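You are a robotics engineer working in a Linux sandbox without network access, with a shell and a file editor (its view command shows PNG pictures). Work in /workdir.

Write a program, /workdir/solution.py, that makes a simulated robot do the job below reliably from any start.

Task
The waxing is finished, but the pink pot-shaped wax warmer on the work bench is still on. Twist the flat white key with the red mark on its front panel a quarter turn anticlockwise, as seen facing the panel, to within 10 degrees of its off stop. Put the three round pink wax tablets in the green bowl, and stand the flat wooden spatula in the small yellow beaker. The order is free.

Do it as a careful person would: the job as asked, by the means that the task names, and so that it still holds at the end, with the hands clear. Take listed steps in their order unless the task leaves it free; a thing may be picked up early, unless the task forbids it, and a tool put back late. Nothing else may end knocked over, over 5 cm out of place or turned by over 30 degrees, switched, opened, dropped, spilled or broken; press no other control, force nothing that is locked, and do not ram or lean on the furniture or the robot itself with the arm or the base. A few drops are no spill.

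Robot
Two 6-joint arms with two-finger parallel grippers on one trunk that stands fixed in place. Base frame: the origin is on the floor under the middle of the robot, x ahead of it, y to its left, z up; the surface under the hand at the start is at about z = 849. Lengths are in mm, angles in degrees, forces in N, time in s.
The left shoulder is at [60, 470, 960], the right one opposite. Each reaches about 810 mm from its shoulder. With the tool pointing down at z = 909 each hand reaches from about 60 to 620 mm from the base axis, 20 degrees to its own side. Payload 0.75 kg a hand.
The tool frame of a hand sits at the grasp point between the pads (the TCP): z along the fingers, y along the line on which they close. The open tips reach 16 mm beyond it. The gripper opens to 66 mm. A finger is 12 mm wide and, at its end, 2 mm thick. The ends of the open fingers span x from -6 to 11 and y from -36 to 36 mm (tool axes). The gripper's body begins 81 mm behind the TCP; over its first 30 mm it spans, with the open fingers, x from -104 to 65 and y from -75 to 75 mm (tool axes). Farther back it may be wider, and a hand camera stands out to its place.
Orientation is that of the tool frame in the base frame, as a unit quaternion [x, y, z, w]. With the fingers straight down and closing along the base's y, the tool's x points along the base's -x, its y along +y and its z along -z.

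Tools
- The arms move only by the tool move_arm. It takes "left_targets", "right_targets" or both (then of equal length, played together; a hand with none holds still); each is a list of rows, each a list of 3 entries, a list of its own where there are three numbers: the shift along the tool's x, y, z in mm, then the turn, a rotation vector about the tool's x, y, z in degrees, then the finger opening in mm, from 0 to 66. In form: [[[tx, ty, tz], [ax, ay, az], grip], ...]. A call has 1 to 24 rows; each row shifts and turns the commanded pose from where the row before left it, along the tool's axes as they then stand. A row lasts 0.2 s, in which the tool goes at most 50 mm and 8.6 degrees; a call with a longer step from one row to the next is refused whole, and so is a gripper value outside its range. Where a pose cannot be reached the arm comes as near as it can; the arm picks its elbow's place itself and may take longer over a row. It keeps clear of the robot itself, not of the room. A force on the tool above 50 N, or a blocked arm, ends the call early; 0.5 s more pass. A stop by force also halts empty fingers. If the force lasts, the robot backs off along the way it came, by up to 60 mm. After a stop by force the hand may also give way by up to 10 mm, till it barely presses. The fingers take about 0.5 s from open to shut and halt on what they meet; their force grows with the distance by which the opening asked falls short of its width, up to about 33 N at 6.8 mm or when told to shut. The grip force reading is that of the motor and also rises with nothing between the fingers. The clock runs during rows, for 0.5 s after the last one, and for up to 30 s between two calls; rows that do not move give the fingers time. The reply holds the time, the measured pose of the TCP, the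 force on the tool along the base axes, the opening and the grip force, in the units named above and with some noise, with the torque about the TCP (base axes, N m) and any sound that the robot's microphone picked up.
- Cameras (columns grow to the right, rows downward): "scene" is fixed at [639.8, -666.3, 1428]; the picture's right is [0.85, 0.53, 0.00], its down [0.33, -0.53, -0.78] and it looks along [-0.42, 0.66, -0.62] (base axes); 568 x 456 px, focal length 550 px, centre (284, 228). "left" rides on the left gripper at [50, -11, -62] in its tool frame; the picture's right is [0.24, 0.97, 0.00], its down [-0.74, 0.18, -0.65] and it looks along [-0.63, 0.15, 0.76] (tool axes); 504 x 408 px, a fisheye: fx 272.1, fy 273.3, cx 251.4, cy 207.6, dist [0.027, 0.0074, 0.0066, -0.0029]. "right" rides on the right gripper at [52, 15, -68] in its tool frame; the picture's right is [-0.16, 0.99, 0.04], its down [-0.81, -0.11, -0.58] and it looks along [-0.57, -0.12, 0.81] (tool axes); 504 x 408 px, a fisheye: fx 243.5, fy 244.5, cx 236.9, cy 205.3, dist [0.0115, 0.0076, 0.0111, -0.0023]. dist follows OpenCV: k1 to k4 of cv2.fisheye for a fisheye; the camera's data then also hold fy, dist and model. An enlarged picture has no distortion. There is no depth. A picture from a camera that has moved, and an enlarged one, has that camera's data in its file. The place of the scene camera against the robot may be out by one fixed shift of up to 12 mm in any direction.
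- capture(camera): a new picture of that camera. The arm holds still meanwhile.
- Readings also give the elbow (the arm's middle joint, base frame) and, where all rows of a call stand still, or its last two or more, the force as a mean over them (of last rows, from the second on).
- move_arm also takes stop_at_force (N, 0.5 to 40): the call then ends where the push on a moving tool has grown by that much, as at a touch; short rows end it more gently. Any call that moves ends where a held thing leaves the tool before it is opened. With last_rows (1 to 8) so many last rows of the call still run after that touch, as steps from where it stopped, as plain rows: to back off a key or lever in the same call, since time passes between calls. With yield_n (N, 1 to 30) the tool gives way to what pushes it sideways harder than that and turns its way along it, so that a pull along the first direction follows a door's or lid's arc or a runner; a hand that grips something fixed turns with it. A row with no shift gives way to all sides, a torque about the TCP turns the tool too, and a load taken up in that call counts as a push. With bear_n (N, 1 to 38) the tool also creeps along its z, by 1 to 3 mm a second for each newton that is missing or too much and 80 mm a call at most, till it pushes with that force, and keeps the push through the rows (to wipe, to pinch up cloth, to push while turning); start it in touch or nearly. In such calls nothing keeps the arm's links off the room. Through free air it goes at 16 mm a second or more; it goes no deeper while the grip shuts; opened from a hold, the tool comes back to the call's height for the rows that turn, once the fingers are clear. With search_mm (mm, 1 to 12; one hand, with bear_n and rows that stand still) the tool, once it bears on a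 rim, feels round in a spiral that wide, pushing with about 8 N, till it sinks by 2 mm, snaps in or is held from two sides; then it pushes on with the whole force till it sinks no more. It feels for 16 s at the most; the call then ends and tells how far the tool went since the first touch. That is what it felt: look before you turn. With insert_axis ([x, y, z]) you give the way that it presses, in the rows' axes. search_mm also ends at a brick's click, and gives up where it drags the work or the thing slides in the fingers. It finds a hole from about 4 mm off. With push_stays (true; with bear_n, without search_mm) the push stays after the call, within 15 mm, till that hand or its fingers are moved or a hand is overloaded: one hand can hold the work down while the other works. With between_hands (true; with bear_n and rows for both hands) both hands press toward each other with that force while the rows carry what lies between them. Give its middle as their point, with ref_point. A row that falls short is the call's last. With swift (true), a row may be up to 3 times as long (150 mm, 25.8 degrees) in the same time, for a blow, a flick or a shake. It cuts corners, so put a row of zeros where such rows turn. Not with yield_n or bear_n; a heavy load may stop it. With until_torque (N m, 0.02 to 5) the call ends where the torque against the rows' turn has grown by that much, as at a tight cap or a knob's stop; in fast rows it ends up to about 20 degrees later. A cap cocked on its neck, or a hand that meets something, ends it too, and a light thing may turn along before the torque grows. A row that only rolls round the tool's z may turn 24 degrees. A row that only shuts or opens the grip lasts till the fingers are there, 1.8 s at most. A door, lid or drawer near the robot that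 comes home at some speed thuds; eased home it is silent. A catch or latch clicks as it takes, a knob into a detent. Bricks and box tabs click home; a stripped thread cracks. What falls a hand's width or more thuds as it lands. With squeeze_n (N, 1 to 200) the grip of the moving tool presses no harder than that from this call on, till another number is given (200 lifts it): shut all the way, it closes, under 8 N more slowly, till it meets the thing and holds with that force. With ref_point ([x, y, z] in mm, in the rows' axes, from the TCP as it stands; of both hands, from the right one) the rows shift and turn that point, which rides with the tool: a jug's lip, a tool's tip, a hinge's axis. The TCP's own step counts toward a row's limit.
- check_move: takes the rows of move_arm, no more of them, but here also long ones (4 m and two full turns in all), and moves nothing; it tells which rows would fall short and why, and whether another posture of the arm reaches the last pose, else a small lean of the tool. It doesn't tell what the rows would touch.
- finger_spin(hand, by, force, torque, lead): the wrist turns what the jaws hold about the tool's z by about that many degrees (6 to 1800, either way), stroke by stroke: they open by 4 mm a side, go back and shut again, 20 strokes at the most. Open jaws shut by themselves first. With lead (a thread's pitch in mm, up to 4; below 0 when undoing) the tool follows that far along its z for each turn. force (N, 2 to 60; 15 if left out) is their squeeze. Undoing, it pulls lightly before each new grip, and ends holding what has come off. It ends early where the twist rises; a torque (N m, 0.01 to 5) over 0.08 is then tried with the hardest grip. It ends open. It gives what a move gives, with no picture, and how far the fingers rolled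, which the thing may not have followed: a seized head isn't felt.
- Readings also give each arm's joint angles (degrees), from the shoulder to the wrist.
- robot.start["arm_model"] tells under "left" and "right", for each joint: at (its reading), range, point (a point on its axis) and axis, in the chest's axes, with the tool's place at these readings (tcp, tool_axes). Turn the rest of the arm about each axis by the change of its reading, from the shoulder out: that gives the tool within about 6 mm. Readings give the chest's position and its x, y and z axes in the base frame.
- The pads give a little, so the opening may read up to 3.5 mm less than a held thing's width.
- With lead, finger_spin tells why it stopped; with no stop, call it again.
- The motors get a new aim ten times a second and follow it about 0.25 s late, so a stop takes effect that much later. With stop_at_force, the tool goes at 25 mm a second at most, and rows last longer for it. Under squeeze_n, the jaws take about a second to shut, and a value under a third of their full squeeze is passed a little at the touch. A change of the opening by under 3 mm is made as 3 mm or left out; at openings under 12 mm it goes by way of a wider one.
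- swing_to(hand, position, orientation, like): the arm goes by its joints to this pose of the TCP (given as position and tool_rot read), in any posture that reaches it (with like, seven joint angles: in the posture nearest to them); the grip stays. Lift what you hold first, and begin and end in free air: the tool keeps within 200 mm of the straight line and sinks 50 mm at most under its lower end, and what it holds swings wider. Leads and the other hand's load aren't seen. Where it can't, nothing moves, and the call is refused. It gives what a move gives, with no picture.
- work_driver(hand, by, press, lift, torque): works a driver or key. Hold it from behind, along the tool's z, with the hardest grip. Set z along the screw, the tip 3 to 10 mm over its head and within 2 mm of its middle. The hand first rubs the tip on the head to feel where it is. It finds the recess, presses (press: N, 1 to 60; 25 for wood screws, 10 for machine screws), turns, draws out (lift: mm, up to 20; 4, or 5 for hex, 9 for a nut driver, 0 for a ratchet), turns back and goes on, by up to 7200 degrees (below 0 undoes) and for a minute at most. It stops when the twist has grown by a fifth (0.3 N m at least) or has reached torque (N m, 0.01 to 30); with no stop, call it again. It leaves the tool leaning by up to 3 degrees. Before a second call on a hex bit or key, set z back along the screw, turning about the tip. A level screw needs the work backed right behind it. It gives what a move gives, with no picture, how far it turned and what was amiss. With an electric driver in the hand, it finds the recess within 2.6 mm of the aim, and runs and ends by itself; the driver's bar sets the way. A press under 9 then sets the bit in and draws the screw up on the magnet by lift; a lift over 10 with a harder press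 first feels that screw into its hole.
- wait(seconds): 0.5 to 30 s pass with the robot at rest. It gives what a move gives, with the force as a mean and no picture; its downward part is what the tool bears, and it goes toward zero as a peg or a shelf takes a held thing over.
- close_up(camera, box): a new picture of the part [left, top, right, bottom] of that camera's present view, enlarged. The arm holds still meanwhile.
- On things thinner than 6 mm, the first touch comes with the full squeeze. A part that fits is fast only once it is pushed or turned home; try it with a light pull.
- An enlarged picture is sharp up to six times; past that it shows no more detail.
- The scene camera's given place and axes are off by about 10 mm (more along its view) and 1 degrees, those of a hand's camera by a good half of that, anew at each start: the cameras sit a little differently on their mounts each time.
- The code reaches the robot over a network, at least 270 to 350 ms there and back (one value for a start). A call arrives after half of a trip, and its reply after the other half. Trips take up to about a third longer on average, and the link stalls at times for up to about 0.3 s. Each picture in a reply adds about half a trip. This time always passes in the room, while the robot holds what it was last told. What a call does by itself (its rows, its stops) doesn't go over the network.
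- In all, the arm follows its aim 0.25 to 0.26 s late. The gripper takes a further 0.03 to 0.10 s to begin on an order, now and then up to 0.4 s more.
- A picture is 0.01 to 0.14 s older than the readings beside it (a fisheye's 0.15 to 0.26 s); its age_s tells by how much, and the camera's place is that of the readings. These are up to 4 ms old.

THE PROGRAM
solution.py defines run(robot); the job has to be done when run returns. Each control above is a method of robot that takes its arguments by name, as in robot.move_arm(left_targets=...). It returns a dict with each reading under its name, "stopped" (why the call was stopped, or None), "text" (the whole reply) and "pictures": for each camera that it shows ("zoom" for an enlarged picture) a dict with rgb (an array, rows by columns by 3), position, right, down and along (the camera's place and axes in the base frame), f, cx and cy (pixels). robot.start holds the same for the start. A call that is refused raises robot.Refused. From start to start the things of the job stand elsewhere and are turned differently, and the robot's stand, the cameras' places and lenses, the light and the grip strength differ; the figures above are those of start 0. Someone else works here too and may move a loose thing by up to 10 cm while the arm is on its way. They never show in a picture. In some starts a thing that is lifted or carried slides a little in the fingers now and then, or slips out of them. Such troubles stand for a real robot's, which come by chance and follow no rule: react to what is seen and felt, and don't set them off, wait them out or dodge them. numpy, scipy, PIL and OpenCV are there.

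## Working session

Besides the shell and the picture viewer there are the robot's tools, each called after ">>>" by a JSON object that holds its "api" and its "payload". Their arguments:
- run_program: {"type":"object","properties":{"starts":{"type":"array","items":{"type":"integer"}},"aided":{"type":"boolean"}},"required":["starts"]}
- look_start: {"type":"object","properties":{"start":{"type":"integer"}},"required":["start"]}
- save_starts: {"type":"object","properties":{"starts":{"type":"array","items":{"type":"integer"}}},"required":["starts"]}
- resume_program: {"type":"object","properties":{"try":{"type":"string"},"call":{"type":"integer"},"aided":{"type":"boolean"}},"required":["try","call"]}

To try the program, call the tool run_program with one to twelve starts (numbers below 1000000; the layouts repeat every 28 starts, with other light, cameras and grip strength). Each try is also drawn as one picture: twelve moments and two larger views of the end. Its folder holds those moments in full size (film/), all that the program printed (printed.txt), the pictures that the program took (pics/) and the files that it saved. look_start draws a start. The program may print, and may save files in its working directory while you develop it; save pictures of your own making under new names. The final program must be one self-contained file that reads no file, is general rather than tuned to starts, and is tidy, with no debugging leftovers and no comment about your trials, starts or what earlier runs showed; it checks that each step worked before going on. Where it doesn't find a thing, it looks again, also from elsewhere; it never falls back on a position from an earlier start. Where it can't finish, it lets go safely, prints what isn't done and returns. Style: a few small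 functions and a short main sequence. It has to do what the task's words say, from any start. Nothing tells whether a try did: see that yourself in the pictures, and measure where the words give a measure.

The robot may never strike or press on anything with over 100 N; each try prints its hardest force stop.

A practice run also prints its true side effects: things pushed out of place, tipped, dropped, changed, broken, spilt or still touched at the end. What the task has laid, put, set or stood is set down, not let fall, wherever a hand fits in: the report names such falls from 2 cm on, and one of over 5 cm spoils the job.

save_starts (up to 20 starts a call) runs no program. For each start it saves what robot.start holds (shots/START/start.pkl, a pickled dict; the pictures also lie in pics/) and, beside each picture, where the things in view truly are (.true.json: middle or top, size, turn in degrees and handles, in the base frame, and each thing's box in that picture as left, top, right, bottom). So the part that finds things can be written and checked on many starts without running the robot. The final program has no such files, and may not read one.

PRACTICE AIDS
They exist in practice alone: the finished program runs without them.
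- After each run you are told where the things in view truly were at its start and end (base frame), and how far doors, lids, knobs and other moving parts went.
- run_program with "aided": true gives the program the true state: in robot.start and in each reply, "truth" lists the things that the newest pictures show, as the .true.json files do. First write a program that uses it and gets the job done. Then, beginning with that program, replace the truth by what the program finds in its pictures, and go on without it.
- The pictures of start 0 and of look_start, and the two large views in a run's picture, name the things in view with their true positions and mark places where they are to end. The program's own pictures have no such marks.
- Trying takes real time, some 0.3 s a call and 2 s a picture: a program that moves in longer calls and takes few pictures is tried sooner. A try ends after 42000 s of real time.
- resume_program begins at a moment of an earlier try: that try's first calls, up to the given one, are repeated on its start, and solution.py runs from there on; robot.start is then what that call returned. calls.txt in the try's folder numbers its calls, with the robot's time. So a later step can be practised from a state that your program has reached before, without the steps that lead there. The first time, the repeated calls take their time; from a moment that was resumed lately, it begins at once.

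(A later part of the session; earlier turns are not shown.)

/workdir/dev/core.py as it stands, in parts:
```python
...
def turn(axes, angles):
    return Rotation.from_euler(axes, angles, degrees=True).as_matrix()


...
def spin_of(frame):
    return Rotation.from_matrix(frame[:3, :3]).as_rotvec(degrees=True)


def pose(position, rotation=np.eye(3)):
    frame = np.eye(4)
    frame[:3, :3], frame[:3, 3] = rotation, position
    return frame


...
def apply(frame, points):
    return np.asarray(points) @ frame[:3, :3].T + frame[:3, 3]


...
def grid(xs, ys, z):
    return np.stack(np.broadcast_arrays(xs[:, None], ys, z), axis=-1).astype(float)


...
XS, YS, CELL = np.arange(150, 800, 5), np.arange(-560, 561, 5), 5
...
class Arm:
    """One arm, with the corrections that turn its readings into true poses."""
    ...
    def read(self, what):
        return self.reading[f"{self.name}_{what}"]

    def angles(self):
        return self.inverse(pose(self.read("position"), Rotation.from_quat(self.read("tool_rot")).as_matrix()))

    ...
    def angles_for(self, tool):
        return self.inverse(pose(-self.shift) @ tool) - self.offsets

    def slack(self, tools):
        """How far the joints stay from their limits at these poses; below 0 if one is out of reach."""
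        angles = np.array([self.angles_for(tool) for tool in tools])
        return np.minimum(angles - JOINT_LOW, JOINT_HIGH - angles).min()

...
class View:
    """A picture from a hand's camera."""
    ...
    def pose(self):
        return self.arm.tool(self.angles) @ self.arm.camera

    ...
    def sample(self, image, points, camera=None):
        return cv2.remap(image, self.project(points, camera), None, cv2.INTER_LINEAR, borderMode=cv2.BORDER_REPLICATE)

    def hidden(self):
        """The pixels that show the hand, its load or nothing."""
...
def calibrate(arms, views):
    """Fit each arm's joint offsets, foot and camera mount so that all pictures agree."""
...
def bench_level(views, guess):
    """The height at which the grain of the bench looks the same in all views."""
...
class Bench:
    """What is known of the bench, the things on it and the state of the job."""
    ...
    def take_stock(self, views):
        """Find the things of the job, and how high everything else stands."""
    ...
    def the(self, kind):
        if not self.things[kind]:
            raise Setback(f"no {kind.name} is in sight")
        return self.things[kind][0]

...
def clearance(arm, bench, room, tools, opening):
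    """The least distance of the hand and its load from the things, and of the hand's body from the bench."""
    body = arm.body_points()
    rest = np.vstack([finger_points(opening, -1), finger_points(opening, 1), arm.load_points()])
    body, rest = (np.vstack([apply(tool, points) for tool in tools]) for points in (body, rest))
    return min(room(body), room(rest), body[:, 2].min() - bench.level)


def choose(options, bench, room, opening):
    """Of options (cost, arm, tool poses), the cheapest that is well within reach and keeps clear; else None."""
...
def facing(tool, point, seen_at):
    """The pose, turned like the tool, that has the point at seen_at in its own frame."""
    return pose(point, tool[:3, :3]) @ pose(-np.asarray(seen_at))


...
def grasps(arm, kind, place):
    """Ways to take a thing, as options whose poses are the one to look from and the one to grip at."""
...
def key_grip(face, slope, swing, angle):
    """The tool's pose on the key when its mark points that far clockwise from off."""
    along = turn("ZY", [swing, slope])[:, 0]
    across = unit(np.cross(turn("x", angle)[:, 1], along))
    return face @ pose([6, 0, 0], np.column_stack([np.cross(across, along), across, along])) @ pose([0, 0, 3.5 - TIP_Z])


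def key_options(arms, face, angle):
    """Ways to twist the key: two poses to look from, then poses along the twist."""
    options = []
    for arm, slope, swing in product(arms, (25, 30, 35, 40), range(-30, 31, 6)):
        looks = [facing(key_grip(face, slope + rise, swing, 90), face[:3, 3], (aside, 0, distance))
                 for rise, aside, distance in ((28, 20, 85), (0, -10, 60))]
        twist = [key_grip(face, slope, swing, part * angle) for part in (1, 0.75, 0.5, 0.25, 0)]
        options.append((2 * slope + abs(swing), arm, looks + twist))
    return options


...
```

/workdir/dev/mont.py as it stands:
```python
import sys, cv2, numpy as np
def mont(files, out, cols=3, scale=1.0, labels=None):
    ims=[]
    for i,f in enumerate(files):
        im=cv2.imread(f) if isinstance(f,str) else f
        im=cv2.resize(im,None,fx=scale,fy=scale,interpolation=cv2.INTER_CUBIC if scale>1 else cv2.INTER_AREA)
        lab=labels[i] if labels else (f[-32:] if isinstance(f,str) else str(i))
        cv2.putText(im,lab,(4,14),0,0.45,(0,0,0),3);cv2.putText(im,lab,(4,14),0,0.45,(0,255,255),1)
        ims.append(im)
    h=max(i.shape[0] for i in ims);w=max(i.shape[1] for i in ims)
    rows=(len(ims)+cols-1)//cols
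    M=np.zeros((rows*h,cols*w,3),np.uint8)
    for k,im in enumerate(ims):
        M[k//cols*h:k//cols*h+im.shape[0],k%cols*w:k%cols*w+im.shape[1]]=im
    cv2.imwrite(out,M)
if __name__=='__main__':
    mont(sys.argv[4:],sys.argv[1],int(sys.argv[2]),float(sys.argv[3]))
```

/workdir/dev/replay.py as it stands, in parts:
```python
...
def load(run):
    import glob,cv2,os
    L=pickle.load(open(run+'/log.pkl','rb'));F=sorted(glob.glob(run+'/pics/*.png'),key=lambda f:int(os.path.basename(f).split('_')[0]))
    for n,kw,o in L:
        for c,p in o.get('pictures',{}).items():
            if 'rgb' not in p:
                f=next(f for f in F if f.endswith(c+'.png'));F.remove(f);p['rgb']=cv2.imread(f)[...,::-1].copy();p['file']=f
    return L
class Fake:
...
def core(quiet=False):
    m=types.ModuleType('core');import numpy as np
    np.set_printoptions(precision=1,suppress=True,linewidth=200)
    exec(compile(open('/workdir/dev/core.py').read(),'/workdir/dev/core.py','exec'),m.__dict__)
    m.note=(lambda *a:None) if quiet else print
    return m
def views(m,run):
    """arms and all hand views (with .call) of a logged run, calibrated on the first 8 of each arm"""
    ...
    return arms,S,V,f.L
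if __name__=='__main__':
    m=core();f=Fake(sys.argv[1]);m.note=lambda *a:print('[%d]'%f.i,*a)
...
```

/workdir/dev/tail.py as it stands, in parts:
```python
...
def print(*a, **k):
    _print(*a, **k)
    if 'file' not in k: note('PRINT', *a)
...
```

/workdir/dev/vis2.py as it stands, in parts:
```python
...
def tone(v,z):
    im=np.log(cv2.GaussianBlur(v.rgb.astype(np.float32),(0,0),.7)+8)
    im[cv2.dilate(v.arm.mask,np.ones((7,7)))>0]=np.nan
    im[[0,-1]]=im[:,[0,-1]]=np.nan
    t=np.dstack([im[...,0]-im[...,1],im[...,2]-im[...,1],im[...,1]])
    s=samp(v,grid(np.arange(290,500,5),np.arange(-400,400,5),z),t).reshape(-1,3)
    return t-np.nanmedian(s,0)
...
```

>>> {"api": "run_program", "payload": {"starts": [0,1,2,3], "aided": true}}

```text
start 0: the program crashed; ended at 199 s after 105 calls; force stops 0; side effects: wax warmer dial is still touched; picture: runs/007_start0/film.png
truly, at the start (base frame, mm): wax warmer dial middle [563.0, -25.0, 893.0], turned to 90.0 degrees (shut 0.0, open 180.0); wax tablet middle [471.0, 92.0, 855.0], turned -49.0 degrees; mask bowl middle [355.0, 218.0, 876.0], turned -62.0 degrees; wax tablet middle [361.0, 26.0, 855.0], turned 124.0 degrees; wax tablet middle [380.0, -61.0, 855.0], turned -135.0 degrees; wooden spatula middle [337.0, -285.0, 850.0], turned -160.0 degrees; rinse beaker top [366.0, -368.0, 853.0], turned 180.0 degrees; lid middle [530.0, -233.0, 917.0], turned -125.0 degrees; rinse beaker middle [366.0, -368.0, 891.0], turned 180.0 degrees; bath salt jar middle [530.0, -233.0, 885.0], turned -125.0 degrees; comb middle [494.0, 230.0, 850.0], turned -90.0 degrees; uv steriliser start button middle [600.0, 137.0, 938.0], slid to -0.0 (shut 0.0, open 2.0); face steamer switch middle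 [591.0, -211.0, 883.0], turned to -12.0 degrees (shut -12.0, open 12.0); toothbrush middle [539.0, 217.0, 856.0], turned -90.0 degrees; steamer mask middle [674.0, -215.0, 1012.0], turned -87.0 degrees; nail tip holder middle [528.0, -371.0, 859.0], turned -112.0 degrees
truly, at the end (base frame, mm): wax warmer dial middle [564.0, -24.0, 893.0], turned to 64.3 degrees (shut 0.0, open 180.0); wax tablet middle [471.0, 92.0, 855.0], turned -49.0 degrees; mask bowl middle [355.0, 218.0, 876.0], turned -62.0 degrees; wax tablet middle [352.0, 121.0, 855.0], turned 127.0 degrees; wax tablet middle [357.0, 218.0, 859.0], turned -117.0 degrees; wooden spatula middle [337.0, -285.0, 850.0], turned -160.0 degrees; wax warmer middle [660.0, -20.0, 901.0], turned -87.0 degrees; uv steriliser start button middle [600.0, 137.0, 938.0], slid to -0.0 (shut 0.0, open 2.0); face steamer switch middle [591.0, -211.0, 883.0], turned to -12.0 degrees (shut -12.0, open 12.0); bath salt jar middle [530.0, -233.0, 885.0], turned -125.0 degrees; lid middle [530.0, -233.0, 917.0], turned -125.0 degrees; face steamer middle [666.0, -215.0, 909.0], turned -87.0 degrees; toothbrush middle [539.0, 217.0, 856.0], turned -90.0 degrees; steamer mask middle [674.0, -215.0, 1012.0], turned -87.0 degrees; uv steriliser middle [655.0, 215.0, 891.0], turned -87.0 degrees; comb middle [494.0, 230.0, 850.0], turned -90.0 degrees
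truly, parts that move: wax warmer dial turns from 0 (shut) to 180 (open) degrees: 90 at the start, 64.3 to 90 on the way, 64.3 at the end; uv steriliser start button slides from 0 (shut) to 2 (open) mm: -0 at the start, -0 to -0 on the way, -0 at the end; face steamer switch turns from -12 (shut) to 12 (open) degrees: -12 at the start, -12 to -12 on the way, -12 at the end; ultrasonic cleaner start button slides from 0 (shut) to 2 (open) mm: -0 at the start, -0 to -0 on the way, -0 at the end; ultrasonic cleaner lid turns from 0 (shut) to 105 (open) degrees: -0 at the start, -0 to -0 on the way, -0 at the end; uv steriliser lid turns from 0 (shut) to 105 (open) degrees: -0 at the start, -0 to -0 on the way, -0 at the end; nail lamp start button slides from 0 (shut) to 2 (open) mm: -0 at the start, -0 to -0 on the way, -0 at the end
SETBACK the wax tablet is no longer where it was
SETBACK the wax tablet is no longer where it was
Traceback (most recent call last):
  File "solution.py", line 826, in run
    try: _main(r)
         ~~~~~^^^
  File "solution.py", line 796, in main
    job(arms, bench)
    ~~~^^^^^^^^^^^^^
  File "solution.py", line 782, in switch_off
    [(x['now'], x['middle']) for x in arm.reading.get('truth', []) if 'dial' in x['name']])
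                ~^^^^^^^^^^
KeyError: 'middle'

start 1: the program crashed; ended at 230 s after 133 calls; force stops 0; side effects: none; picture: runs/007_start1/film.png
truly, at the start (base frame, mm): wax warmer dial middle [620.0, 58.0, 891.0], turned to 90.0 degrees (shut 0.0, open 180.0); wax tablet middle [494.0, 118.0, 853.0], turned 110.0 degrees; mask bowl middle [393.0, 306.0, 875.0], turned -92.0 degrees; wax tablet middle [407.0, 93.0, 853.0], turned -157.0 degrees; wax tablet middle [507.0, 18.0, 853.0], turned -11.0 degrees; wooden spatula middle [385.0, -9.0, 848.0], turned -105.0 degrees; rinse beaker top [476.0, -294.0, 851.0], turned 91.0 degrees; rinse beaker middle [476.0, -294.0, 889.0], turned 91.0 degrees; lid middle [587.0, -190.0, 915.0], turned -89.0 degrees; bath salt jar middle [587.0, -190.0, 883.0], turned -89.0 degrees; comb middle [550.0, 293.0, 849.0], turned -86.0 degrees; face steamer switch middle [658.0, -126.0, 881.0], turned to -12.0 degrees (shut -12.0, open 12.0); uv steriliser start button middle [648.0, 222.0, 936.0], slid to -0.0 (shut 0.0, open 2.0)
truly, at the end (base frame, mm): wax warmer dial middle [620.0, 58.0, 891.0], turned to 90.0 degrees (shut 0.0, open 180.0); wax tablet middle [395.0, 306.0, 866.0], turned 122.0 degrees; mask bowl middle [376.0, 313.0, 875.0], turned -92.0 degrees; wax tablet middle [374.0, 314.0, 857.0], turned -103.0 degrees; wax tablet middle [355.0, 322.0, 868.0], turned 15.0 degrees; wooden spatula middle [385.0, -9.0, 848.0], turned -105.0 degrees; rinse beaker top [476.0, -294.0, 851.0], turned 91.0 degrees; comb middle [550.0, 293.0, 849.0], turned -86.0 degrees; toothbrush middle [588.0, 317.0, 854.0], turned -86.0 degrees; mouth guard middle [552.0, 468.0, 853.0], turned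 -84.0 degrees; ultrasonic cleaner start button middle [594.0, 498.0, 905.0], slid to -0.0 (shut 0.0, open 2.0); uv steriliser start button middle [648.0, 222.0, 936.0], slid to -0.0 (shut 0.0, open 2.0); scaled tap aerator middle [540.0, 528.0, 853.0], turned -84.0 degrees; uv steriliser middle [699.0, 302.0, 889.0], turned -84.0 degrees; rinse beaker middle [476.0, -294.0, 889.0], turned 91.0 degrees; silver bracelet middle [533.0, 597.0, 852.0], turned -84.0 degrees
truly, parts that move: wax warmer dial turns from 0 (shut) to 180 (open) degrees: 90 at the start, 90 to 90 on the way, 90 at the end; face steamer switch turns from -12 (shut) to 12 (open) degrees: -12 at the start, -12 to -12 on the way, -12 at the end; uv steriliser start button slides from 0 (shut) to 2 (open) mm: -0 at the start, -0 to -0 on the way, -0 at the end; ultrasonic cleaner start button slides from 0 (shut) to 2 (open) mm: -0 at the start, -0 to -0 on the way, -0 at the end; ultrasonic cleaner lid turns from 0 (shut) to 105 (open) degrees: -0 at the start, -0 to -0 on the way, -0 at the end; uv steriliser lid turns from 0 (shut) to 105 (open) degrees: -0 at the start, -0 to -0 on the way, -0 at the end; nail lamp start button slides from 0 (shut) to 2 (open) mm: -0 at the start, -0 to -0 on the way, -0 at the end
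Traceback (most recent call last):
  File "solution.py", line 826, in run
    try: _main(r)
         ~~~~~^^^
  File "solution.py", line 796, in main
    job(arms, bench)
    ~~~^^^^^^^^^^^^^
  File "solution.py", line 768, in switch_off
    _, arm, tools = choose(key_options(arms, face, 90), bench, bench.room(), 22)
    ^^^^^^^^^^^^^
TypeError: cannot unpack non-iterable NoneType object

start 2: the program crashed; ended at 229 s after 133 calls; force stops 0; side effects: none; picture: runs/007_start2/film.png
truly, at the start (base frame, mm): wax warmer dial middle [623.0, 61.0, 899.0], turned to 90.0 degrees (shut 0.0, open 180.0); wax tablet middle [537.0, 183.0, 861.0], turned 119.0 degrees; mask bowl middle [341.0, 317.0, 882.0], turned 46.0 degrees; wax tablet middle [308.0, 149.0, 861.0], turned 56.0 degrees; wax tablet middle [395.0, 27.0, 861.0], turned -110.0 degrees; wooden spatula middle [517.0, -47.0, 856.0], turned -14.0 degrees; rinse beaker top [395.0, -246.0, 859.0], turned -111.0 degrees; rinse beaker middle [395.0, -246.0, 897.0], turned -111.0 degrees; comb middle [547.0, 316.0, 857.0], turned -84.0 degrees; lid middle [589.0, -222.0, 923.0], turned -32.0 degrees; uv steriliser start button middle [651.0, 225.0, 944.0], slid to -0.0 (shut 0.0, open 2.0); toothbrush middle [588.0, 307.0, 862.0], turned -81.0 degrees; bath salt jar middle [589.0, -222.0, 891.0], turned -32.0 degrees; face steamer switch middle [661.0, -123.0, 889.0], turned to -12.0 degrees (shut -12.0, open 12.0)
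truly, at the end (base frame, mm): wax warmer dial middle [623.0, 61.0, 899.0], turned to 90.0 degrees (shut 0.0, open 180.0); wax tablet middle [344.0, 314.0, 865.0], turned 151.0 degrees; mask bowl middle [341.0, 317.0, 882.0], turned 46.0 degrees; wax tablet middle [323.0, 327.0, 874.0], turned 74.0 degrees; wax tablet middle [360.0, 306.0, 878.0], turned -86.0 degrees; wooden spatula middle [517.0, -47.0, 856.0], turned -14.0 degrees; rinse beaker top [395.0, -246.0, 859.0], turned -111.0 degrees; comb middle [547.0, 316.0, 857.0], turned -84.0 degrees; toothbrush middle [588.0, 307.0, 862.0], turned -81.0 degrees; mouth guard middle [555.0, 471.0, 861.0], turned -84.0 degrees; rinse beaker middle [395.0, -246.0, 897.0], turned -111.0 degrees; uv steriliser start button middle [651.0, 225.0, 944.0], slid to -0.0 (shut 0.0, open 2.0); ultrasonic cleaner start button middle [598.0, 501.0, 913.0], slid to -0.0 (shut 0.0, open 2.0); scaled tap aerator middle [544.0, 531.0, 861.0], turned -84.0 degrees; uv steriliser middle [702.0, 305.0, 897.0], turned -84.0 degrees; silver bracelet middle [538.0, 600.0, 860.0], turned -84.0 degrees
truly, parts that move: wax warmer dial turns from 0 (shut) to 180 (open) degrees: 90 at the start, 90 to 90 on the way, 90 at the end; uv steriliser start button slides from 0 (shut) to 2 (open) mm: -0 at the start, -0 to -0 on the way, -0 at the end; face steamer switch turns from -12 (shut) to 12 (open) degrees: -12 at the start, -12 to -12 on the way, -12 at the end; ultrasonic cleaner start button slides from 0 (shut) to 2 (open) mm: -0 at the start, -0 to -0 on the way, -0 at the end; uv steriliser lid turns from 0 (shut) to 105 (open) degrees: -0 at the start, -0 to -0 on the way, -0 at the end; nail lamp start button slides from 0 (shut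) to 2 (open) mm: -0 at the start, -0 to -0 on the way, -0 at the end
Traceback (most recent call last):
  File "solution.py", line 826, in run
    try: _main(r)
         ~~~~~^^^
  File "solution.py", line 796, in main
    job(arms, bench)
    ~~~^^^^^^^^^^^^^
  File "solution.py", line 768, in switch_off
    _, arm, tools = choose(key_options(arms, face, 90), bench, bench.room(), 22)
    ^^^^^^^^^^^^^
TypeError: cannot unpack non-iterable NoneType object

start 3: the program crashed; ended at 172 s after 91 calls; force stops 0; side effects: none; picture: runs/007_start3/film.png
truly, at the start (base frame, mm): wax warmer dial middle [593.0, -30.0, 894.0], turned to 90.0 degrees (shut 0.0, open 180.0); wax tablet middle [520.0, 80.0, 856.0], turned -90.0 degrees; mask bowl middle [393.0, 304.0, 877.0], turned -177.0 degrees; wax tablet middle [297.0, 69.0, 856.0], turned 11.0 degrees; wax tablet middle [460.0, 23.0, 856.0], turned -37.0 degrees; wooden spatula middle [396.0, -122.0, 851.0], turned 101.0 degrees; rinse beaker top [276.0, -223.0, 854.0], turned 161.0 degrees; rinse beaker middle [276.0, -223.0, 892.0], turned 161.0 degrees; lid middle [515.0, -228.0, 918.0], turned -145.0 degrees; bath salt jar middle [515.0, -228.0, 886.0], turned -145.0 degrees; comb middle [559.0, 234.0, 852.0], turned -93.0 degrees; uv steriliser start button middle [653.0, 125.0, 939.0], slid to -0.0 (shut 0.0, open 2.0); toothbrush middle [605.0, 213.0, 857.0], turned -98.0 degrees; face steamer switch middle [595.0, -218.0, 884.0], turned to -12.0 degrees (shut -12.0, open 12.0); steamer mask middle [677.0, -234.0, 1013.0], turned -95.0 degrees; uv steriliser middle [718.0, 194.0, 892.0], turned -95.0 degrees
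truly, at the end (base frame, mm): wax warmer dial middle [593.0, -30.0, 894.0], turned to 90.0 degrees (shut 0.0, open 180.0); wax tablet middle [393.0, 304.0, 860.0], turned -61.0 degrees; mask bowl middle [393.0, 304.0, 877.0], turned -177.0 degrees; wax tablet middle [320.0, 148.0, 856.0], turned 10.0 degrees; wax tablet middle [460.0, 23.0, 856.0], turned -37.0 degrees; wooden spatula middle [396.0, -122.0, 851.0], turned 101.0 degrees; rinse beaker top [276.0, -223.0, 854.0], turned 161.0 degrees; rinse beaker middle [276.0, -223.0, 892.0], turned 161.0 degrees; nail tip holder middle [526.0, -391.0, 861.0], turned -95.0 degrees; lid middle [515.0, -228.0, 918.0], turned -145.0 degrees; heated roller middle [500.0, -609.0, 879.0], turned -95.0 degrees; bath salt jar middle [515.0, -228.0, 886.0], turned -145.0 degrees; nail lamp start button middle [628.0, -431.0, 943.0], slid to -0.0 (shut 0.0, open 2.0); heated roller middle [495.0, -659.0, 879.0], turned -95.0 degrees; scaled tap aerator middle [606.0, 446.0, 856.0], turned -95.0 degrees; heated roller middle [491.0, -709.0, 879.0], turned -95.0 degrees
truly, parts that move: wax warmer dial turns from 0 (shut) to 180 (open) degrees: 90 at the start, 90 to 90 on the way, 90 at the end; uv steriliser start button slides from 0 (shut) to 2 (open) mm: -0 at the start, -0 to -0 on the way, -0 at the end; face steamer switch turns from -12 (shut) to 12 (open) degrees: -12 at the start, -12 to -12 on the way, -12 at the end; ultrasonic cleaner start button slides from 0 (shut) to 2 (open) mm: -0 at the start, -0 to -0 on the way, -0 at the end; nail lamp start button slides from 0 (shut) to 2 (open) mm: -0 at the start, -0 to -0 on the way, -0 at the end; uv steriliser lid turns from 0 (shut) to 105 (open) degrees: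 -0 at the start, -0 to -0 on the way, -0 at the end
SETBACK the wax tablet is no longer where it was
SETBACK the wax tablet is no longer where it was
Traceback (most recent call last):
  File "solution.py", line 826, in run
    try: _main(r)
         ~~~~~^^^
  File "solution.py", line 796, in main
    job(arms, bench)
    ~~~^^^^^^^^^^^^^
  File "solution.py", line 768, in switch_off
    _, arm, tools = choose(key_options(arms, face, 90), bench, bench.room(), 22)
    ^^^^^^^^^^^^^
TypeError: cannot unpack non-iterable NoneType object
```

```bash
cd /workdir && cat > dev/t2.py <<'E'
import sys,time;sys.path.insert(0,'dev')
from replay import *
import numpy as np
m=core(True)
for run in sys.argv[1:]:
    arms,S,V,L=views(m,run)
    if run==sys.argv[1]: print(L[0][2]['arm_model']['left']['range'],L[0][2]['arm_model']['left']['at'],m.Arm(Fake(run),'left').angles())
    b=m.Bench(m.bench_level(S,849));b.take_stock(S)
    face=b.the(m.WARMER)@m.pose(m.KEY_FACE);print(run,face[:3,3],m.spin_of(face)[2])
    b.things[m.TABLET]=[]
    b.heights[np.linalg.norm(m.grid(m.XS,m.YS,face[2,3])-face[:3,3],axis=-1)<35]=0
    room=b.room();R=[]
    for c,a,t in m.key_options(arms,face,90):
        R.append((min(a.slack(t[2:]),8)*10-c*.2,c,a.name,[round(a.slack([x])) for x in t],[round(m.clearance(a,b,room,[x],22)) for x in t],a.angles_for(t[2]),a.angles_for(t[0])))
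    for r in sorted(R,key=lambda r:-r[0])[:4]: print(*r[1:])
E
python3 dev/t2.py runs/007_start{1,2,3}
```

```text
Traceback (most recent call last):
  File "/workdir/dev/t2.py", line 6, in <module>
    arms,S,V,L=views(m,run)
               ~~~~~^^^^^^^
  File "/workdir/dev/replay.py", line 31, in views
    f=Fake(run);arms={n:m.Arm(f,n) for n in('left','right')};V=[]
  File "/workdir/dev/replay.py", line 15, in __init__
    def __init__(s,run): s.L=load(run);s.start=s.L[0][2];s.i=0
                             ~~~~^^^^^
  File "/workdir/dev/replay.py", line 6, in load
    L=pickle.load(open(run+'/log.pkl','rb'));F=sorted(glob.glob(run+'/pics/*.png'),key=lambda f:int(os.path.basename(f).split('_')[0]))
                  ~~~~^^^^^^^^^^^^^^^^^^^^^
FileNotFoundError: [Errno 2] No such file or directory: 'runs/007_start1/log.pkl'
```

```bash
cd /workdir && ls -la runs/007_start1 runs/007_start0 runs/004_start1 | head -50; cat dev/tail.py | tail -8; tail -3 runs/007_start1/notes.txt
```

```text
runs/004_start1:
total 19964
drwxr-xr-x  4 agent agent     4096 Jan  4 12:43 .
drwxr-xr-x 11 agent agent     4096 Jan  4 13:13 ..
-rw-r--r--  1 agent agent     2097 Jan  1  1970 calls.txt
drwxr-xr-x  2 agent agent     4096 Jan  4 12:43 film
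-rw-r--r--  1 agent agent  1448393 Jan  1  1970 film.png
-rw-r--r--  1 agent agent 18958285 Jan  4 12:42 log.pkl
drwxr-xr-x  2 agent agent     4096 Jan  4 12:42 pics
-rw-r--r--  1 agent agent      470 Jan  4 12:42 printed.txt
-rw-r--r--  1 agent agent     5613 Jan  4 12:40 solution.py

runs/007_start0:
total 1460
drwxr-xr-x  4 agent agent    4096 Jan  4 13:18 .
drwxr-xr-x 11 agent agent    4096 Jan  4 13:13 ..
-rw-r--r--  1 agent agent    2019 Jan  1  1970 calls.txt
drwxr-xr-x  2 agent agent    4096 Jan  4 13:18 film
-rw-r--r--  1 agent agent 1422394 Jan  1  1970 film.png
-rw-r--r--  1 agent agent    2956 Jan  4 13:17 notes.txt
drwxr-xr-x  2 agent agent    4096 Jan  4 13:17 pics
-rw-r--r--  1 agent agent     692 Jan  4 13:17 printed.txt
-rw-r--r--  1 agent agent   40762 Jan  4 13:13 solution.py

runs/007_start1:
total 1472
drwxr-xr-x  4 agent agent    4096 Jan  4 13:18 .
drwxr-xr-x 11 agent agent    4096 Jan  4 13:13 ..
-rw-r--r--  1 agent agent    2602 Jan  1  1970 calls.txt
drwxr-xr-x  2 agent agent    4096 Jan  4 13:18 film
-rw-r--r--  1 agent agent 1436530 Jan  1  1970 film.png
-rw-r--r--  1 agent agent    3256 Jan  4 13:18 notes.txt
drwxr-xr-x  2 agent agent    4096 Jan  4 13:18 pics
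-rw-r--r--  1 agent agent     608 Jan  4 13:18 printed.txt
-rw-r--r--  1 agent agent   40762 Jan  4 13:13 solution.py
    if 'file' not in k: note('PRINT', *a)
_main = globals().get('main') or run
def run(robot):
    r = _R[0] = Logged(robot)
    try: _main(r)
    finally:
        note('cpu %.0f' % _time.process_time())
        if not hasattr(robot, 'is_replay_'): pickle.dump([(n, kw, dict(o, text='', pictures={c: {k: v for k, v in p.items() if k != 'rgb'} for c, p in o.get('pictures', {}).items()})) for n, kw, o in r.log], open('log.pkl', 'wb'))
[133] switch_off
[133]    choose None
[133] cpu 21
```

```bash
cd /workdir && sed -i "s/if not hasattr(robot, 'is_replay_'): pickle/pickle/" dev/tail.py && cat >> dev/replay.py <<'E'
def survey(m,run):
    """arms and survey views from the pictures alone"""
    import glob,json,cv2,re
    class R: start=pickle.load(open('/workdir/shots/%s/start.pkl'%re.search(r'start(\d+)',run)[1],'rb'))
    arms=[m.Arm(R,n) for n in('left','right')];S=[]
    for a in arms:
        for f in sorted(glob.glob(run+'/pics/*_%s.png'%a.name))[1:9]:
            p=json.load(open(f[:-3]+'json'));p['rgb']=cv2.imread(f)[...,::-1].copy();S.append(m.View(a,p))
    m.calibrate(arms,S);return arms,S,R.start
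E
python3 - <<'E'
s=open('/workdir/dev/replay.py').read()
a=s.index("if __name__");b=s.index("def survey")
open('/workdir/dev/replay.py','w').write(s[:a]+s[b:]+s[a:b])
E
sed -i "s/arms,S,V,L=views(m,run)/arms,S,st=survey(m,run)/; s/L\[0\]\[2\]/st/g; s/m.Arm(Fake(run),'left')/arms[0]/" dev/t2.py; python3 dev/t2.py runs/007_start{1,2,3}
```

```text
[[-175.0, 175.0], [-104.0, 70.0], [0.0, 0.0], [2.0, 178.0], [-175.0, 175.0], [-105.0, 126.0], [-175.0, 175.0]] [59.55, 8.24, 0.0, 69.42, 0.01, 103.1, 59.48] [-59.6  19.4  58.3  -0.  103.  -59.6]
runs/007_start1 [603.2  55.3 892.8] 3.0515320334261844
110 left [-24, 7, 10, 10, 10, 10, 10] [10, 47, 10, 7, 17, 16, 11] [-39.   54.6  56.8  26.5  23.5 -36.3] [-37.8  71.1   0.4   3.2  88.8 -13. ]
74 right [-24, 7, 7, 7, 7, 7, 7] [39, 26, 15, 11, 13, 13, 15] [ 49.6  71.1  34.1 -59.7  21.3  69.3] [ 48.6  74.5  -0.1 -12.   69.5  22.2]
90 right [-24, 0, 6, 6, 6, 6, 6] [31, 38, 13, 13, 12, 11, 13] [ 47.4  70.4  32.3 -33.3  20.1  40.4] [46.7 73.8 -0.1 -5.9 73.5 13.7]
68 right [-24, 14, 4, 4, 4, 4, 4] [41, 26, 15, 11, 14, 14, 15] [ 51.3  74.2  27.9 -59.7  29.5  71.3] [ 50.   74.6  -0.1 -16.2  71.2  29.4]
runs/007_start2 [610.8  67.5 898.9] 3.3718152866242046
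110 left [-24, 7, 10, 10, 10, 10, 10] [9, 45, 8, 13, 17, 15, 9] [-39.6  54.4  56.1  27.4  23.7 -32.6] [-38.4  70.8   0.1   6.3  89.  -11.6]
104 left [-24, 12, 14, 14, 14, 14, 7] [9, 48, 11, 16, 17, 15, 12] [-41.3  55.4  54.2  37.5  28.2 -46.6] [-39.3  70.9   0.1   8.8  89.5 -18.1]
80 right [-24, 1, 3, 3, 3, 3, 3] [28, 21, 10, 3, 3, 9, 13] [ 49.   73.8  27.3 -46.   20.2  44.8] [ 48.6  73.9   0.5 -12.9  70.6  12.5]
100 left [-24, 1, 3, 3, 3, 3, 2] [18, 47, 10, 13, 18, 16, 12] [-39.8  53.3  61.1  44.1  16.6 -49.3] [-38.9  70.8   0.1   7.4  84.  -12.1]
runs/007_start3 [ 570.2 -378.   892.8] -4.214506172839508
50 right [20, 10, 10, 19, 19, 19, 19] [39, 9, 4, -2, -2, -2, -2] [  18.8   31.5  111.5 -141.2   33.2  150. ] [ 17.   18.   95.5 -23.7  34.1  31.1]
56 right [24, 17, 18, 23, 23, 23, 23] [41, 9, 3, 0, -2, -3, -3] [  21.8   32.6  109.4 -127.5   36.5  142. ] [ 19.2  19.2  93.9 -29.9  37.8  42.7]
60 right [27, 15, 12, 12, 12, 12, 12] [32, 13, 8, -2, -3, -2, -2] [  18.3   29.9  109.3 -132.2   26.   140.5] [ 15.9  20.6  89.3 -16.8  41.4  24. ]
62 right [28, 23, 24, 27, 27, 27, 27] [42, 9, 2, 2, -3, -2, -3] [  24.4   34.   106.6 -115.8   40.5  135.7] [ 21.3  20.7  91.8 -34.2  42.1  52.3]
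```

```bash
cd /workdir && P=runs/007_start3/pics; python3 dev/mont.py view/a.png 4 0.72 $(ls $P/*_left.png | sed -n 2,9p) $(ls $P/*_right.png | sed -n 2,9p)
```

```text
(no output)
```

View /workdir/view/a.png

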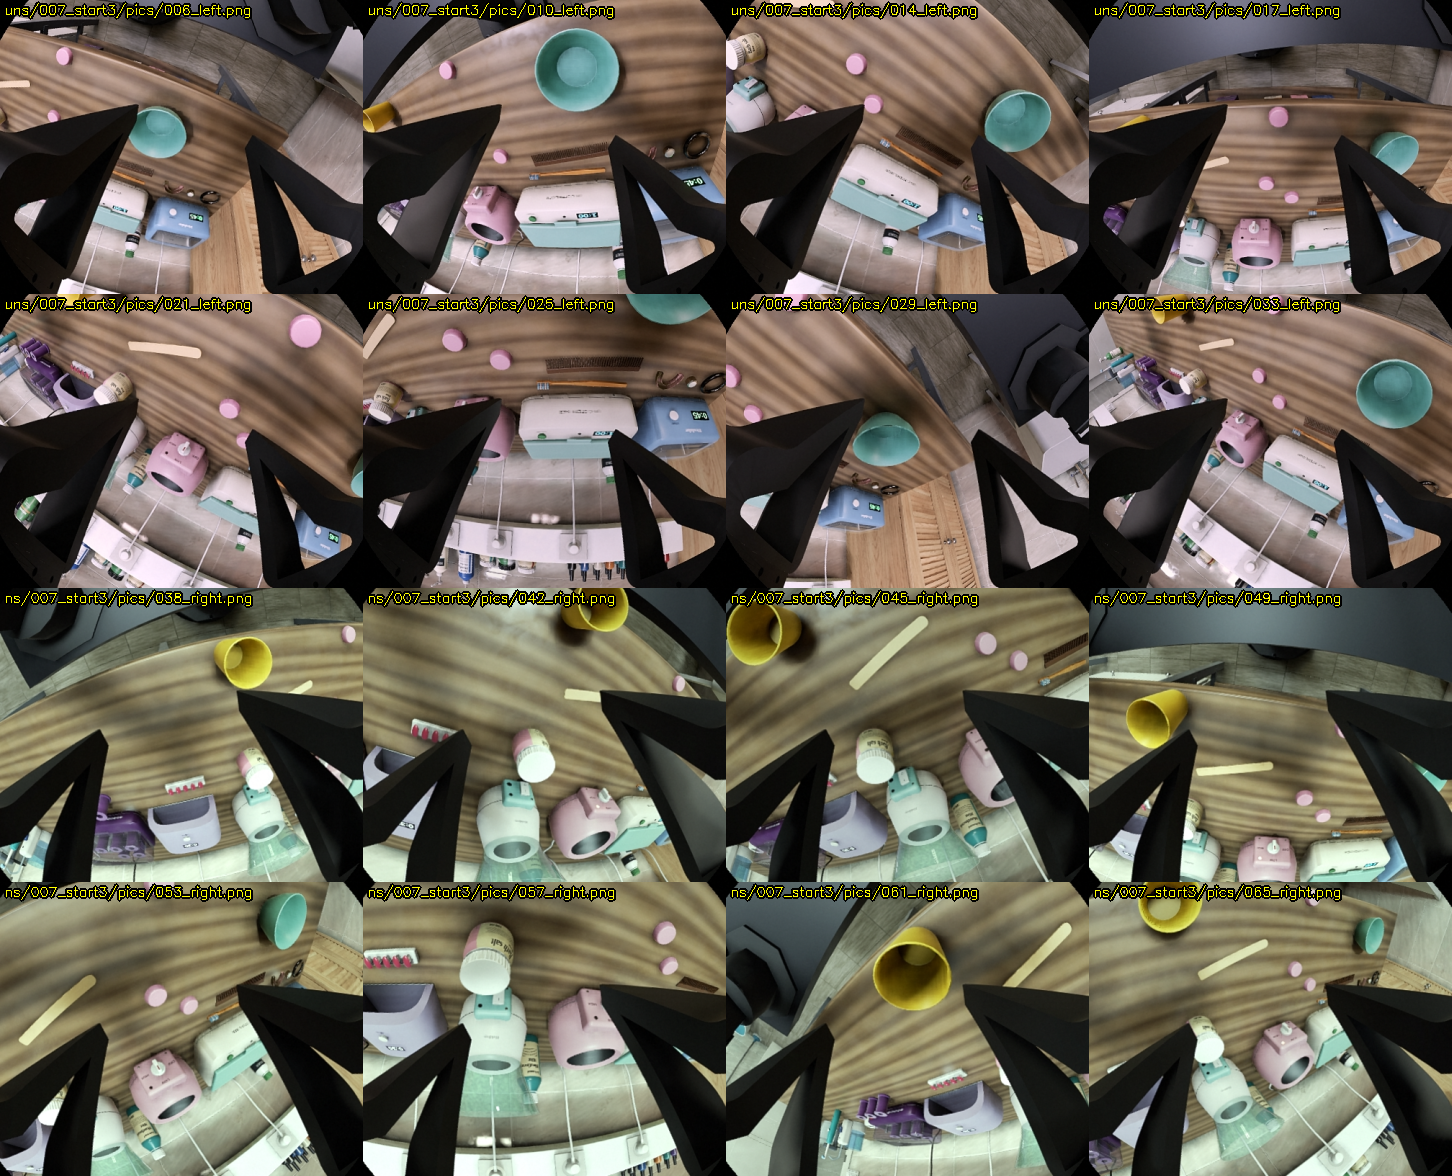

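```bash
cd /workdir && cat > dev/t3.py <<'E'
import sys,time,json,glob,re;sys.path.insert(0,'dev')
from replay import *
import numpy as np,cv2
m=core(True);np.set_printoptions(precision=2)
for run in sys.argv[1:]:
    arms,S,st=survey(m,run);n=re.search(r'start(\d+)',run)[1]
    T={}
    for f in glob.glob(f'shots/{n}/pics/*.true.json'):
        J=json.load(open(f));J=J if isinstance(J,list) else list(J.values())[0]
        for t in J:
            if 'centre' in t:T[t['name']]=t
    lv=m.bench_level(S,849);k=np.array(T['wax warmer dial']['centre'])
    P={'panel':k+[14,27,-15],'key':k,'tablet':T['wax tablet']['centre']}
    for nm,d in(('nail lamp start button',[-5,45,-10]),('uv steriliser start button',[0,0,-45]),('bath salt jar',[0,0,-20]),('lid',[0,0,5])):
        if nm in T:P[nm[:9]]=np.array(T[nm]['centre'])+d
    out={k:[] for k in P}
    for v in S:
        r,g,b=np.log(cv2.GaussianBlur(v.rgb.astype(np.float32),(0,0),.7)+8).transpose(2,0,1);tone=np.dstack([r-g,b-g,g]);tone[v.hidden()]=np.nan
        tone-=np.nanmedian(v.sample(tone,m.grid(m.XS[26:76],m.YS,lv)).reshape(-1,3),axis=0)
        for k_,p in P.items(): out[k_].append(v.sample(tone,np.array([[p]],float))[0,0])
    print(run,' '.join(f'{k} {np.nanmedian(o,axis=0)}' for k,o in out.items()))
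E
python3 dev/t3.py runs/007_start{0,1,2,3} runs/004_start7 2>&1 | grep -v Warn
```

```text
Traceback (most recent call last):
  File "/workdir/dev/t3.py", line 10, in <module>
    for t in J:
             ^
TypeError: 'float' object is not iterable
```

```bash
cd /workdir && head -c 400 $(ls shots/0/pics/*.true.json | head -1); echo; sed -i "s/list(J.values())\[0\]/[x for x in J.values() if isinstance(x,list)][-1]/" dev/t3.py; python3 dev/t3.py runs/007_start{0,1,2,3} runs/004_start7 2>&1 | grep -v Warn
```

```text
{"time_s": 0.0, "things": [{"name": "wax warmer dial", "centre": [563.0, -25.0, 893.0], "handles": [[557.0, -25.0, 893.0]], "moves": "turns", "axis": [1.0, 0.04, 0.0], "pivot": [572.0, -24.0, 893.0], "now": 90.0, "shut_open": [0.0, 180.0], "box": [123, 226, 144, 249]}, {"name": "wax tablet", "centre": [471.0, 92.0, 855.0], "size": [39.0, 39.0, 13.0], "yaw": -49.0, "tilt": 0, "foot_top_z": [849.0, 
runs/007_start0 panel [0.08 0.32 0.11] key [-0.03  0.24  0.08] tablet [-0.01  0.33  0.39] uv steril [-0.13  0.24  0.51] bath salt [-0.07  0.1   0.12] lid [-0.12  0.28  0.5 ]
runs/007_start1 panel [0.08 0.28 0.24] key [-0.1   0.23  0.38] tablet [0.03 0.33 0.44] uv steril [-0.11  0.23  0.65] bath salt [-0.08  0.13  0.4 ] lid [-0.14  0.27  0.73]
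runs/007_start2 panel [0.05 0.24 0.1 ] key [-0.11  0.19  0.36] tablet [-0.02  0.28  0.44] uv steril [-0.14  0.19  0.6 ] bath salt [-0.09  0.02  0.32] lid [-0.15  0.2   0.63]
runs/007_start3 panel [0.09 0.31 0.14] key [-0.07  0.22  0.35] tablet [0.01 0.32 0.47] uv steril [-0.14  0.19  0.6 ] bath salt [-0.1   0.05  0.48] lid [-0.15  0.23  0.7 ]
runs/004_start7 panel [ 0.1   0.27 -0.13] key [-0.15  0.21  0.38] tablet [-0.02  0.28  0.47] uv steril [-0.14  0.2   0.51] bath salt [-0.09  0.08  0.31] lid [-0.18  0.21  0.64]
```

```bash
cd /workdir && P=runs/006_start0/pics; python3 dev/mont.py view/a.png 4 0.72 $P/{069_left,074_left,084_left,098_left,116_left,129_left,147_left,159_left,205_right,210_right,222_right,226_right,237_right,244_right}.png
```

```text
(no output)
```

View /workdir/view/a.png

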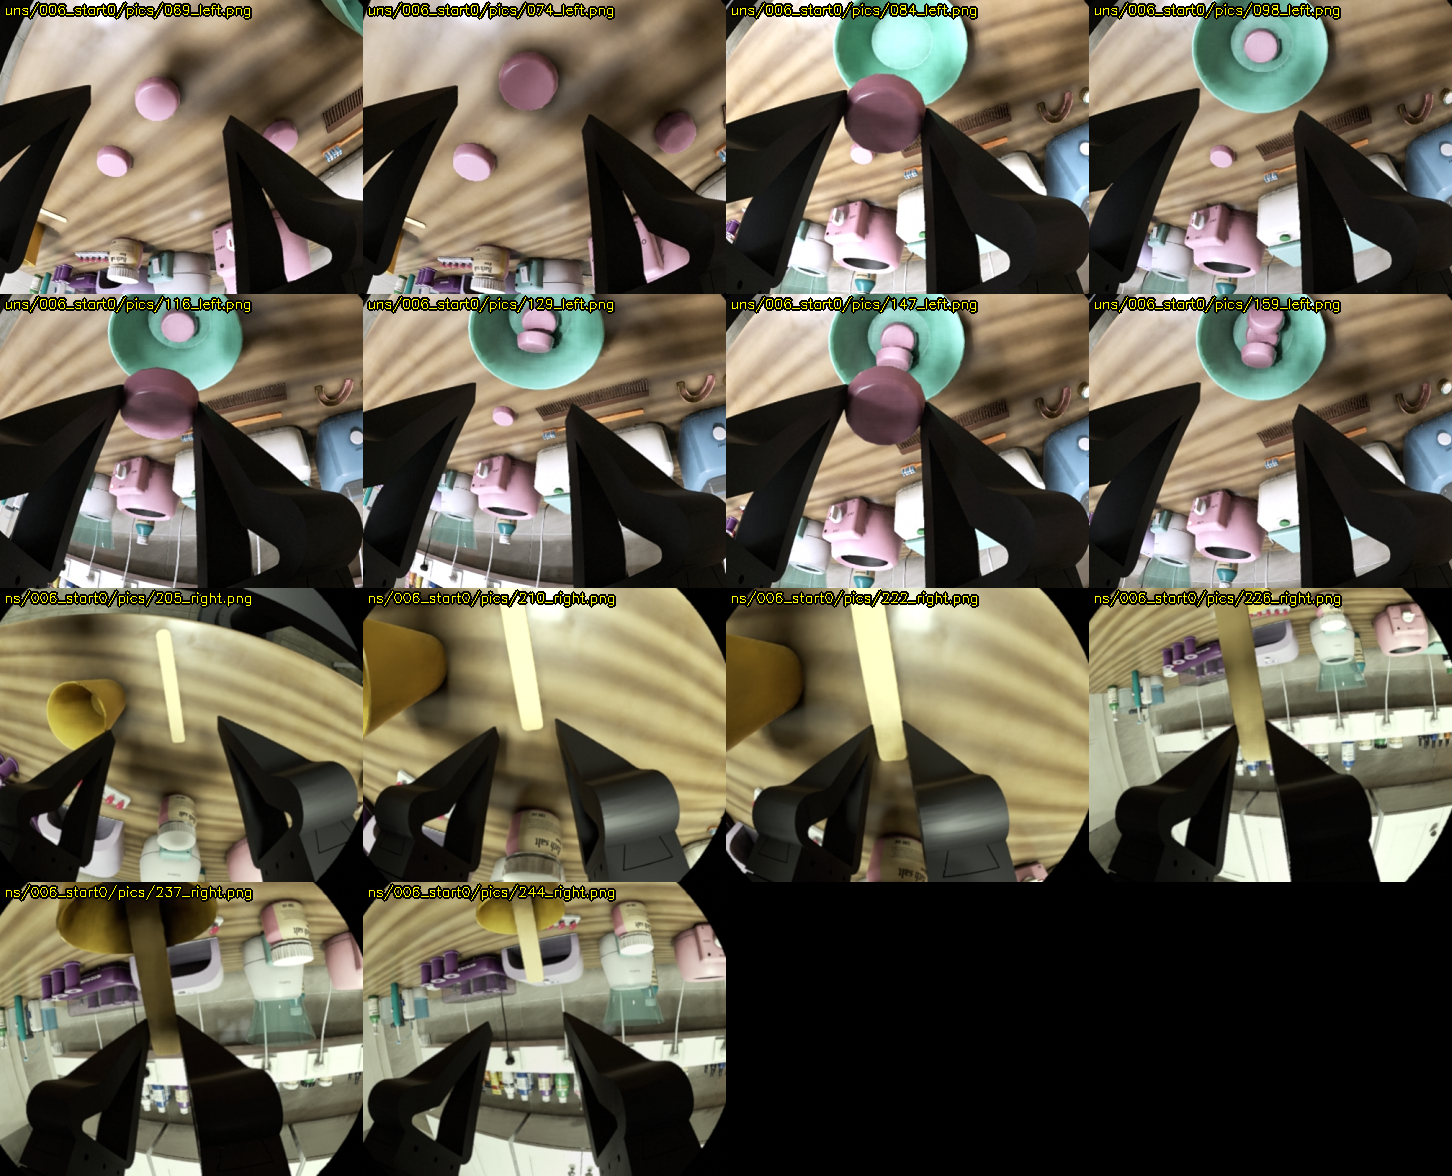

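```bash
cd /workdir && python3 - <<'E'
s=open('dev/core.py').read()
s=s.replace('''        looks = [facing(key_grip(face, slope + rise, swing, 90), face[:3, 3], (aside, 0, distance))
                 for rise, aside, distance in ((28, 20, 85), (0, -10, 60))]''','''        looks = [facing(key_grip(face, slope, swing, 90), face[:3, 3], at) for at in ((25, -22, 70), (-10, 15, 55))]''')
open('dev/core.py','w').write(s)
E
cat > dev/t4.py <<'E'
import sys,time,json,glob,re,os;sys.path.insert(0,'dev')
from replay import *
import numpy as np,cv2
m=core(True);np.set_printoptions(precision=0)
def world(n):
    T={}
    for f in glob.glob(f'shots/{n}/pics/*.true.json'):
        for t in json.load(open(f))['things']:
            if 'centre' in t:T[t['name'],tuple(t['centre'])]=t
    return list(T.values())
for lay in range(28):
    ns=[n for n in(lay,lay+28,lay+56) if os.path.exists(f'shots/{n}/start.pkl')]
    if not ns: print(lay,'none');continue
    n=max(ns,key=lambda n:len(world(n)));T=world(n)
    if not T: print(lay,'none');continue
    class R: start=pickle.load(open(f'shots/{n}/start.pkl','rb'))
    arms=[m.Arm(R,x) for x in('left','right')]
    g=lambda nm:[t for t in T if t['name']==nm]
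    lv=g('wax tablet')[0]['foot_top_z'][0];b=m.Bench(lv);b.heights=np.zeros((len(m.XS),len(m.YS)),np.uint8)
    K={'wax tablet':m.TABLET,'mask bowl':m.BOWL,'rinse beaker':m.BEAKER,'wooden spatula':m.SPATULA}
    for nm,k in K.items(): b.things[k]=[m.pose([*t['centre'][:2],lv],m.turn('z',t['yaw'])) for t in g(nm)]
    for t in T:
        if t['name'] not in K and 'size' in t and t['name']!='wax warmer':
            c=m.apply(m.pose(t['centre'],m.turn('z',t['yaw'])),np.array([(1,1,0),(1,-1,0),(-1,-1,0),(-1,1,0)])*t['size']/2)
            h=np.zeros_like(b.heights);cv2.fillConvexPoly(h,np.int32(((c[:,:2]-(m.XS[0],m.YS[0]))/5)[:,::-1].round()),min(250,t['foot_top_z'][1]-lv));b.heights=np.maximum(b.heights,h)
    out=[]
    def ch(o,room,op):
        r=m.choose(o,b,room,op);return '--' if r is None else '%s%d %s'%(r[1].name[0],r[0],m.choose.info[2].replace('slack ','s').replace(' gap ','g'))
    for k,op in((m.TABLET,62),(m.SPATULA,36)):
        for p in b.things[k]:
            r=[ch(m.grasps(a,k,p),b.room(p),op) for a in (arms if k is m.TABLET else arms[::-1])]
            out.append(k.name[-6:-3]+' '+(r[0] if r[0]!='--' else 'RELAY '+r[1]+str(p[:2,3])))
    b.things[m.TABLET]=[]
    for d in g('wax warmer dial'):
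        face=m.pose(np.array(d['centre'])-13*np.array(d['axis']),m.turn('z',np.degrees(d['axis'][1])))
        out.append('key%s '%face[:2,3]+' / '.join(ch(m.key_options([a],face,90),b.room(),22) for a in arms))
    print(lay,' | '.join(out))
E
python3 dev/t4.py
```

```text
0 tab l0 s13g32 | tab l5 s20g24 | tab l37 s20g23 | pat r8 s3g23 | key[550. -26.] l110 s3g32 / r70 s19g21
1 tab l13 s19g35 | tab l9 s24g27 | tab l24 s19g34 | pat r0 s2g74 | key[607.  57.] l110 s9g37 / r84 s4g12
2 tab l15 s22g22 | tab l0 s45g40 | tab l9 s16g42 | pat RELAY --[517. -47.] | key[610.  60.] l104 s4g37 / r68 s1g8
3 tab l23 s19g24 | tab l0 s38g67 | tab l16 s18g18 | pat r0 s18g52 | key[580. -29.] l76 s2g28 / r76 s14g22
4 none
5 tab l9 s19g17 | tab l24 s13g53 | tab RELAY r35 s19g39[531. -45.] | pat r12 s17g37 | key[601. -71.] -- / r70 s21g22
6 tab l0 s41g31 | tab l0 s20g35 | tab l0 s18g45 | pat r0 s16g34 | key[521.  37.] -- / r76 s13g19
7 tab l15 s26g21 | tab l3 s20g52 | tab l16 s20g42 | pat r12 s41g14 | key[563. -19.] l86 s2g32 / r60 s12g16
8 tab l0 s31g22 | tab l0 s35g68 | tab l31 s20g35 | pat r0 s32g74 | key[566.  -5.] l80 s2g31 / r76 s13g23
9 tab l8 s23g54 | tab l0 s39g34 | tab l0 s36g31 | pat r0 s8g72 | key[532.  41.] -- / r76 s10g19
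10 tab l1 s23g24 | tab l5 s41g18 | tab l32 s18g26 | pat r8 s27g57 | key[645. 100.] l80 s12g32 / --
11 tab l27 s19g26 | tab l0 s16g49 | tab l3 s22g17 | pat r0 s31g22 | key[571. -16.] l104 s0g32 / r80 s13g16
12 tab l16 s19g49 | tab l0 s42g42 | tab l40 s19g38 | pat r12 s36g12 | key[591.  -7.] l98 s2g36 / r70 s11g22
13 none
14 tab l0 s41g50 | tab l0 s41g35 | tab l0 s25g53 | pat r0 s15g56 | key[548.  50.] -- / r72 s12g16
15 tab l0 s39g37 | tab l21 s18g52 | tab l8 s23g28 | pat r0 s26g36 | key[516. -31.] -- / r70 s24g22
16 tab l1 s37g22 | tab l0 s31g36 | tab l0 s15g46 | pat r0 s15g57 | key[590.  11.] l104 s1g34 / r76 s11g19
17 none
18 tab l1 s23g31 | tab l0 s35g20 | tab l23 s20g48 | pat r0 s21g74 | key[574. -43.] l82 s2g27 / r70 s13g19
19 tab l0 s39g21 | tab l1 s46g20 | tab l24 s21g37 | pat r0 s30g72 | key[551. -22.] l86 s0g34 / r70 s17g21
20 tab l13 s22g23 | tab l1 s41g18 | tab l9 s19g35 | pat r0 s30g30 | key[585.  10.] l80 s3g33 / r82 s9g17
21 tab l16 s16g42 | tab l0 s43g29 | tab l0 s34g44 | pat r0 s39g40 | key[596.  43.] l110 s8g33 / r88 s3g22
22 tab l16 s21g50 | tab l3 s29g28 | tab RELAY r3 s37g23[ 380. -120.] | pat r0 s26g19 | key[545.   3.] l110 s5g35 / r60 s12g15
23 none
24 none
25 tab l0 s6g18 | tab l37 s18g41 | tab l35 s22g41 | pat r0 s26g33 | key[557. -62.] l88 s2g29 / r70 s23g21
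26 tab l19 s16g53 | tab RELAY r11 s7g21[463. -76.] | tab RELAY r27 s19g31[ 529. -101.] | pat r0 s21g48 | key[608. -66.] l90 s1g16 / r60 s13g16
27 tab l19 s12g25 | tab l0 s43g65 | tab l25 s21g24 | pat r0 s16g29 | key[599.  51.] l80 s2g34 / r90 s8g10
```

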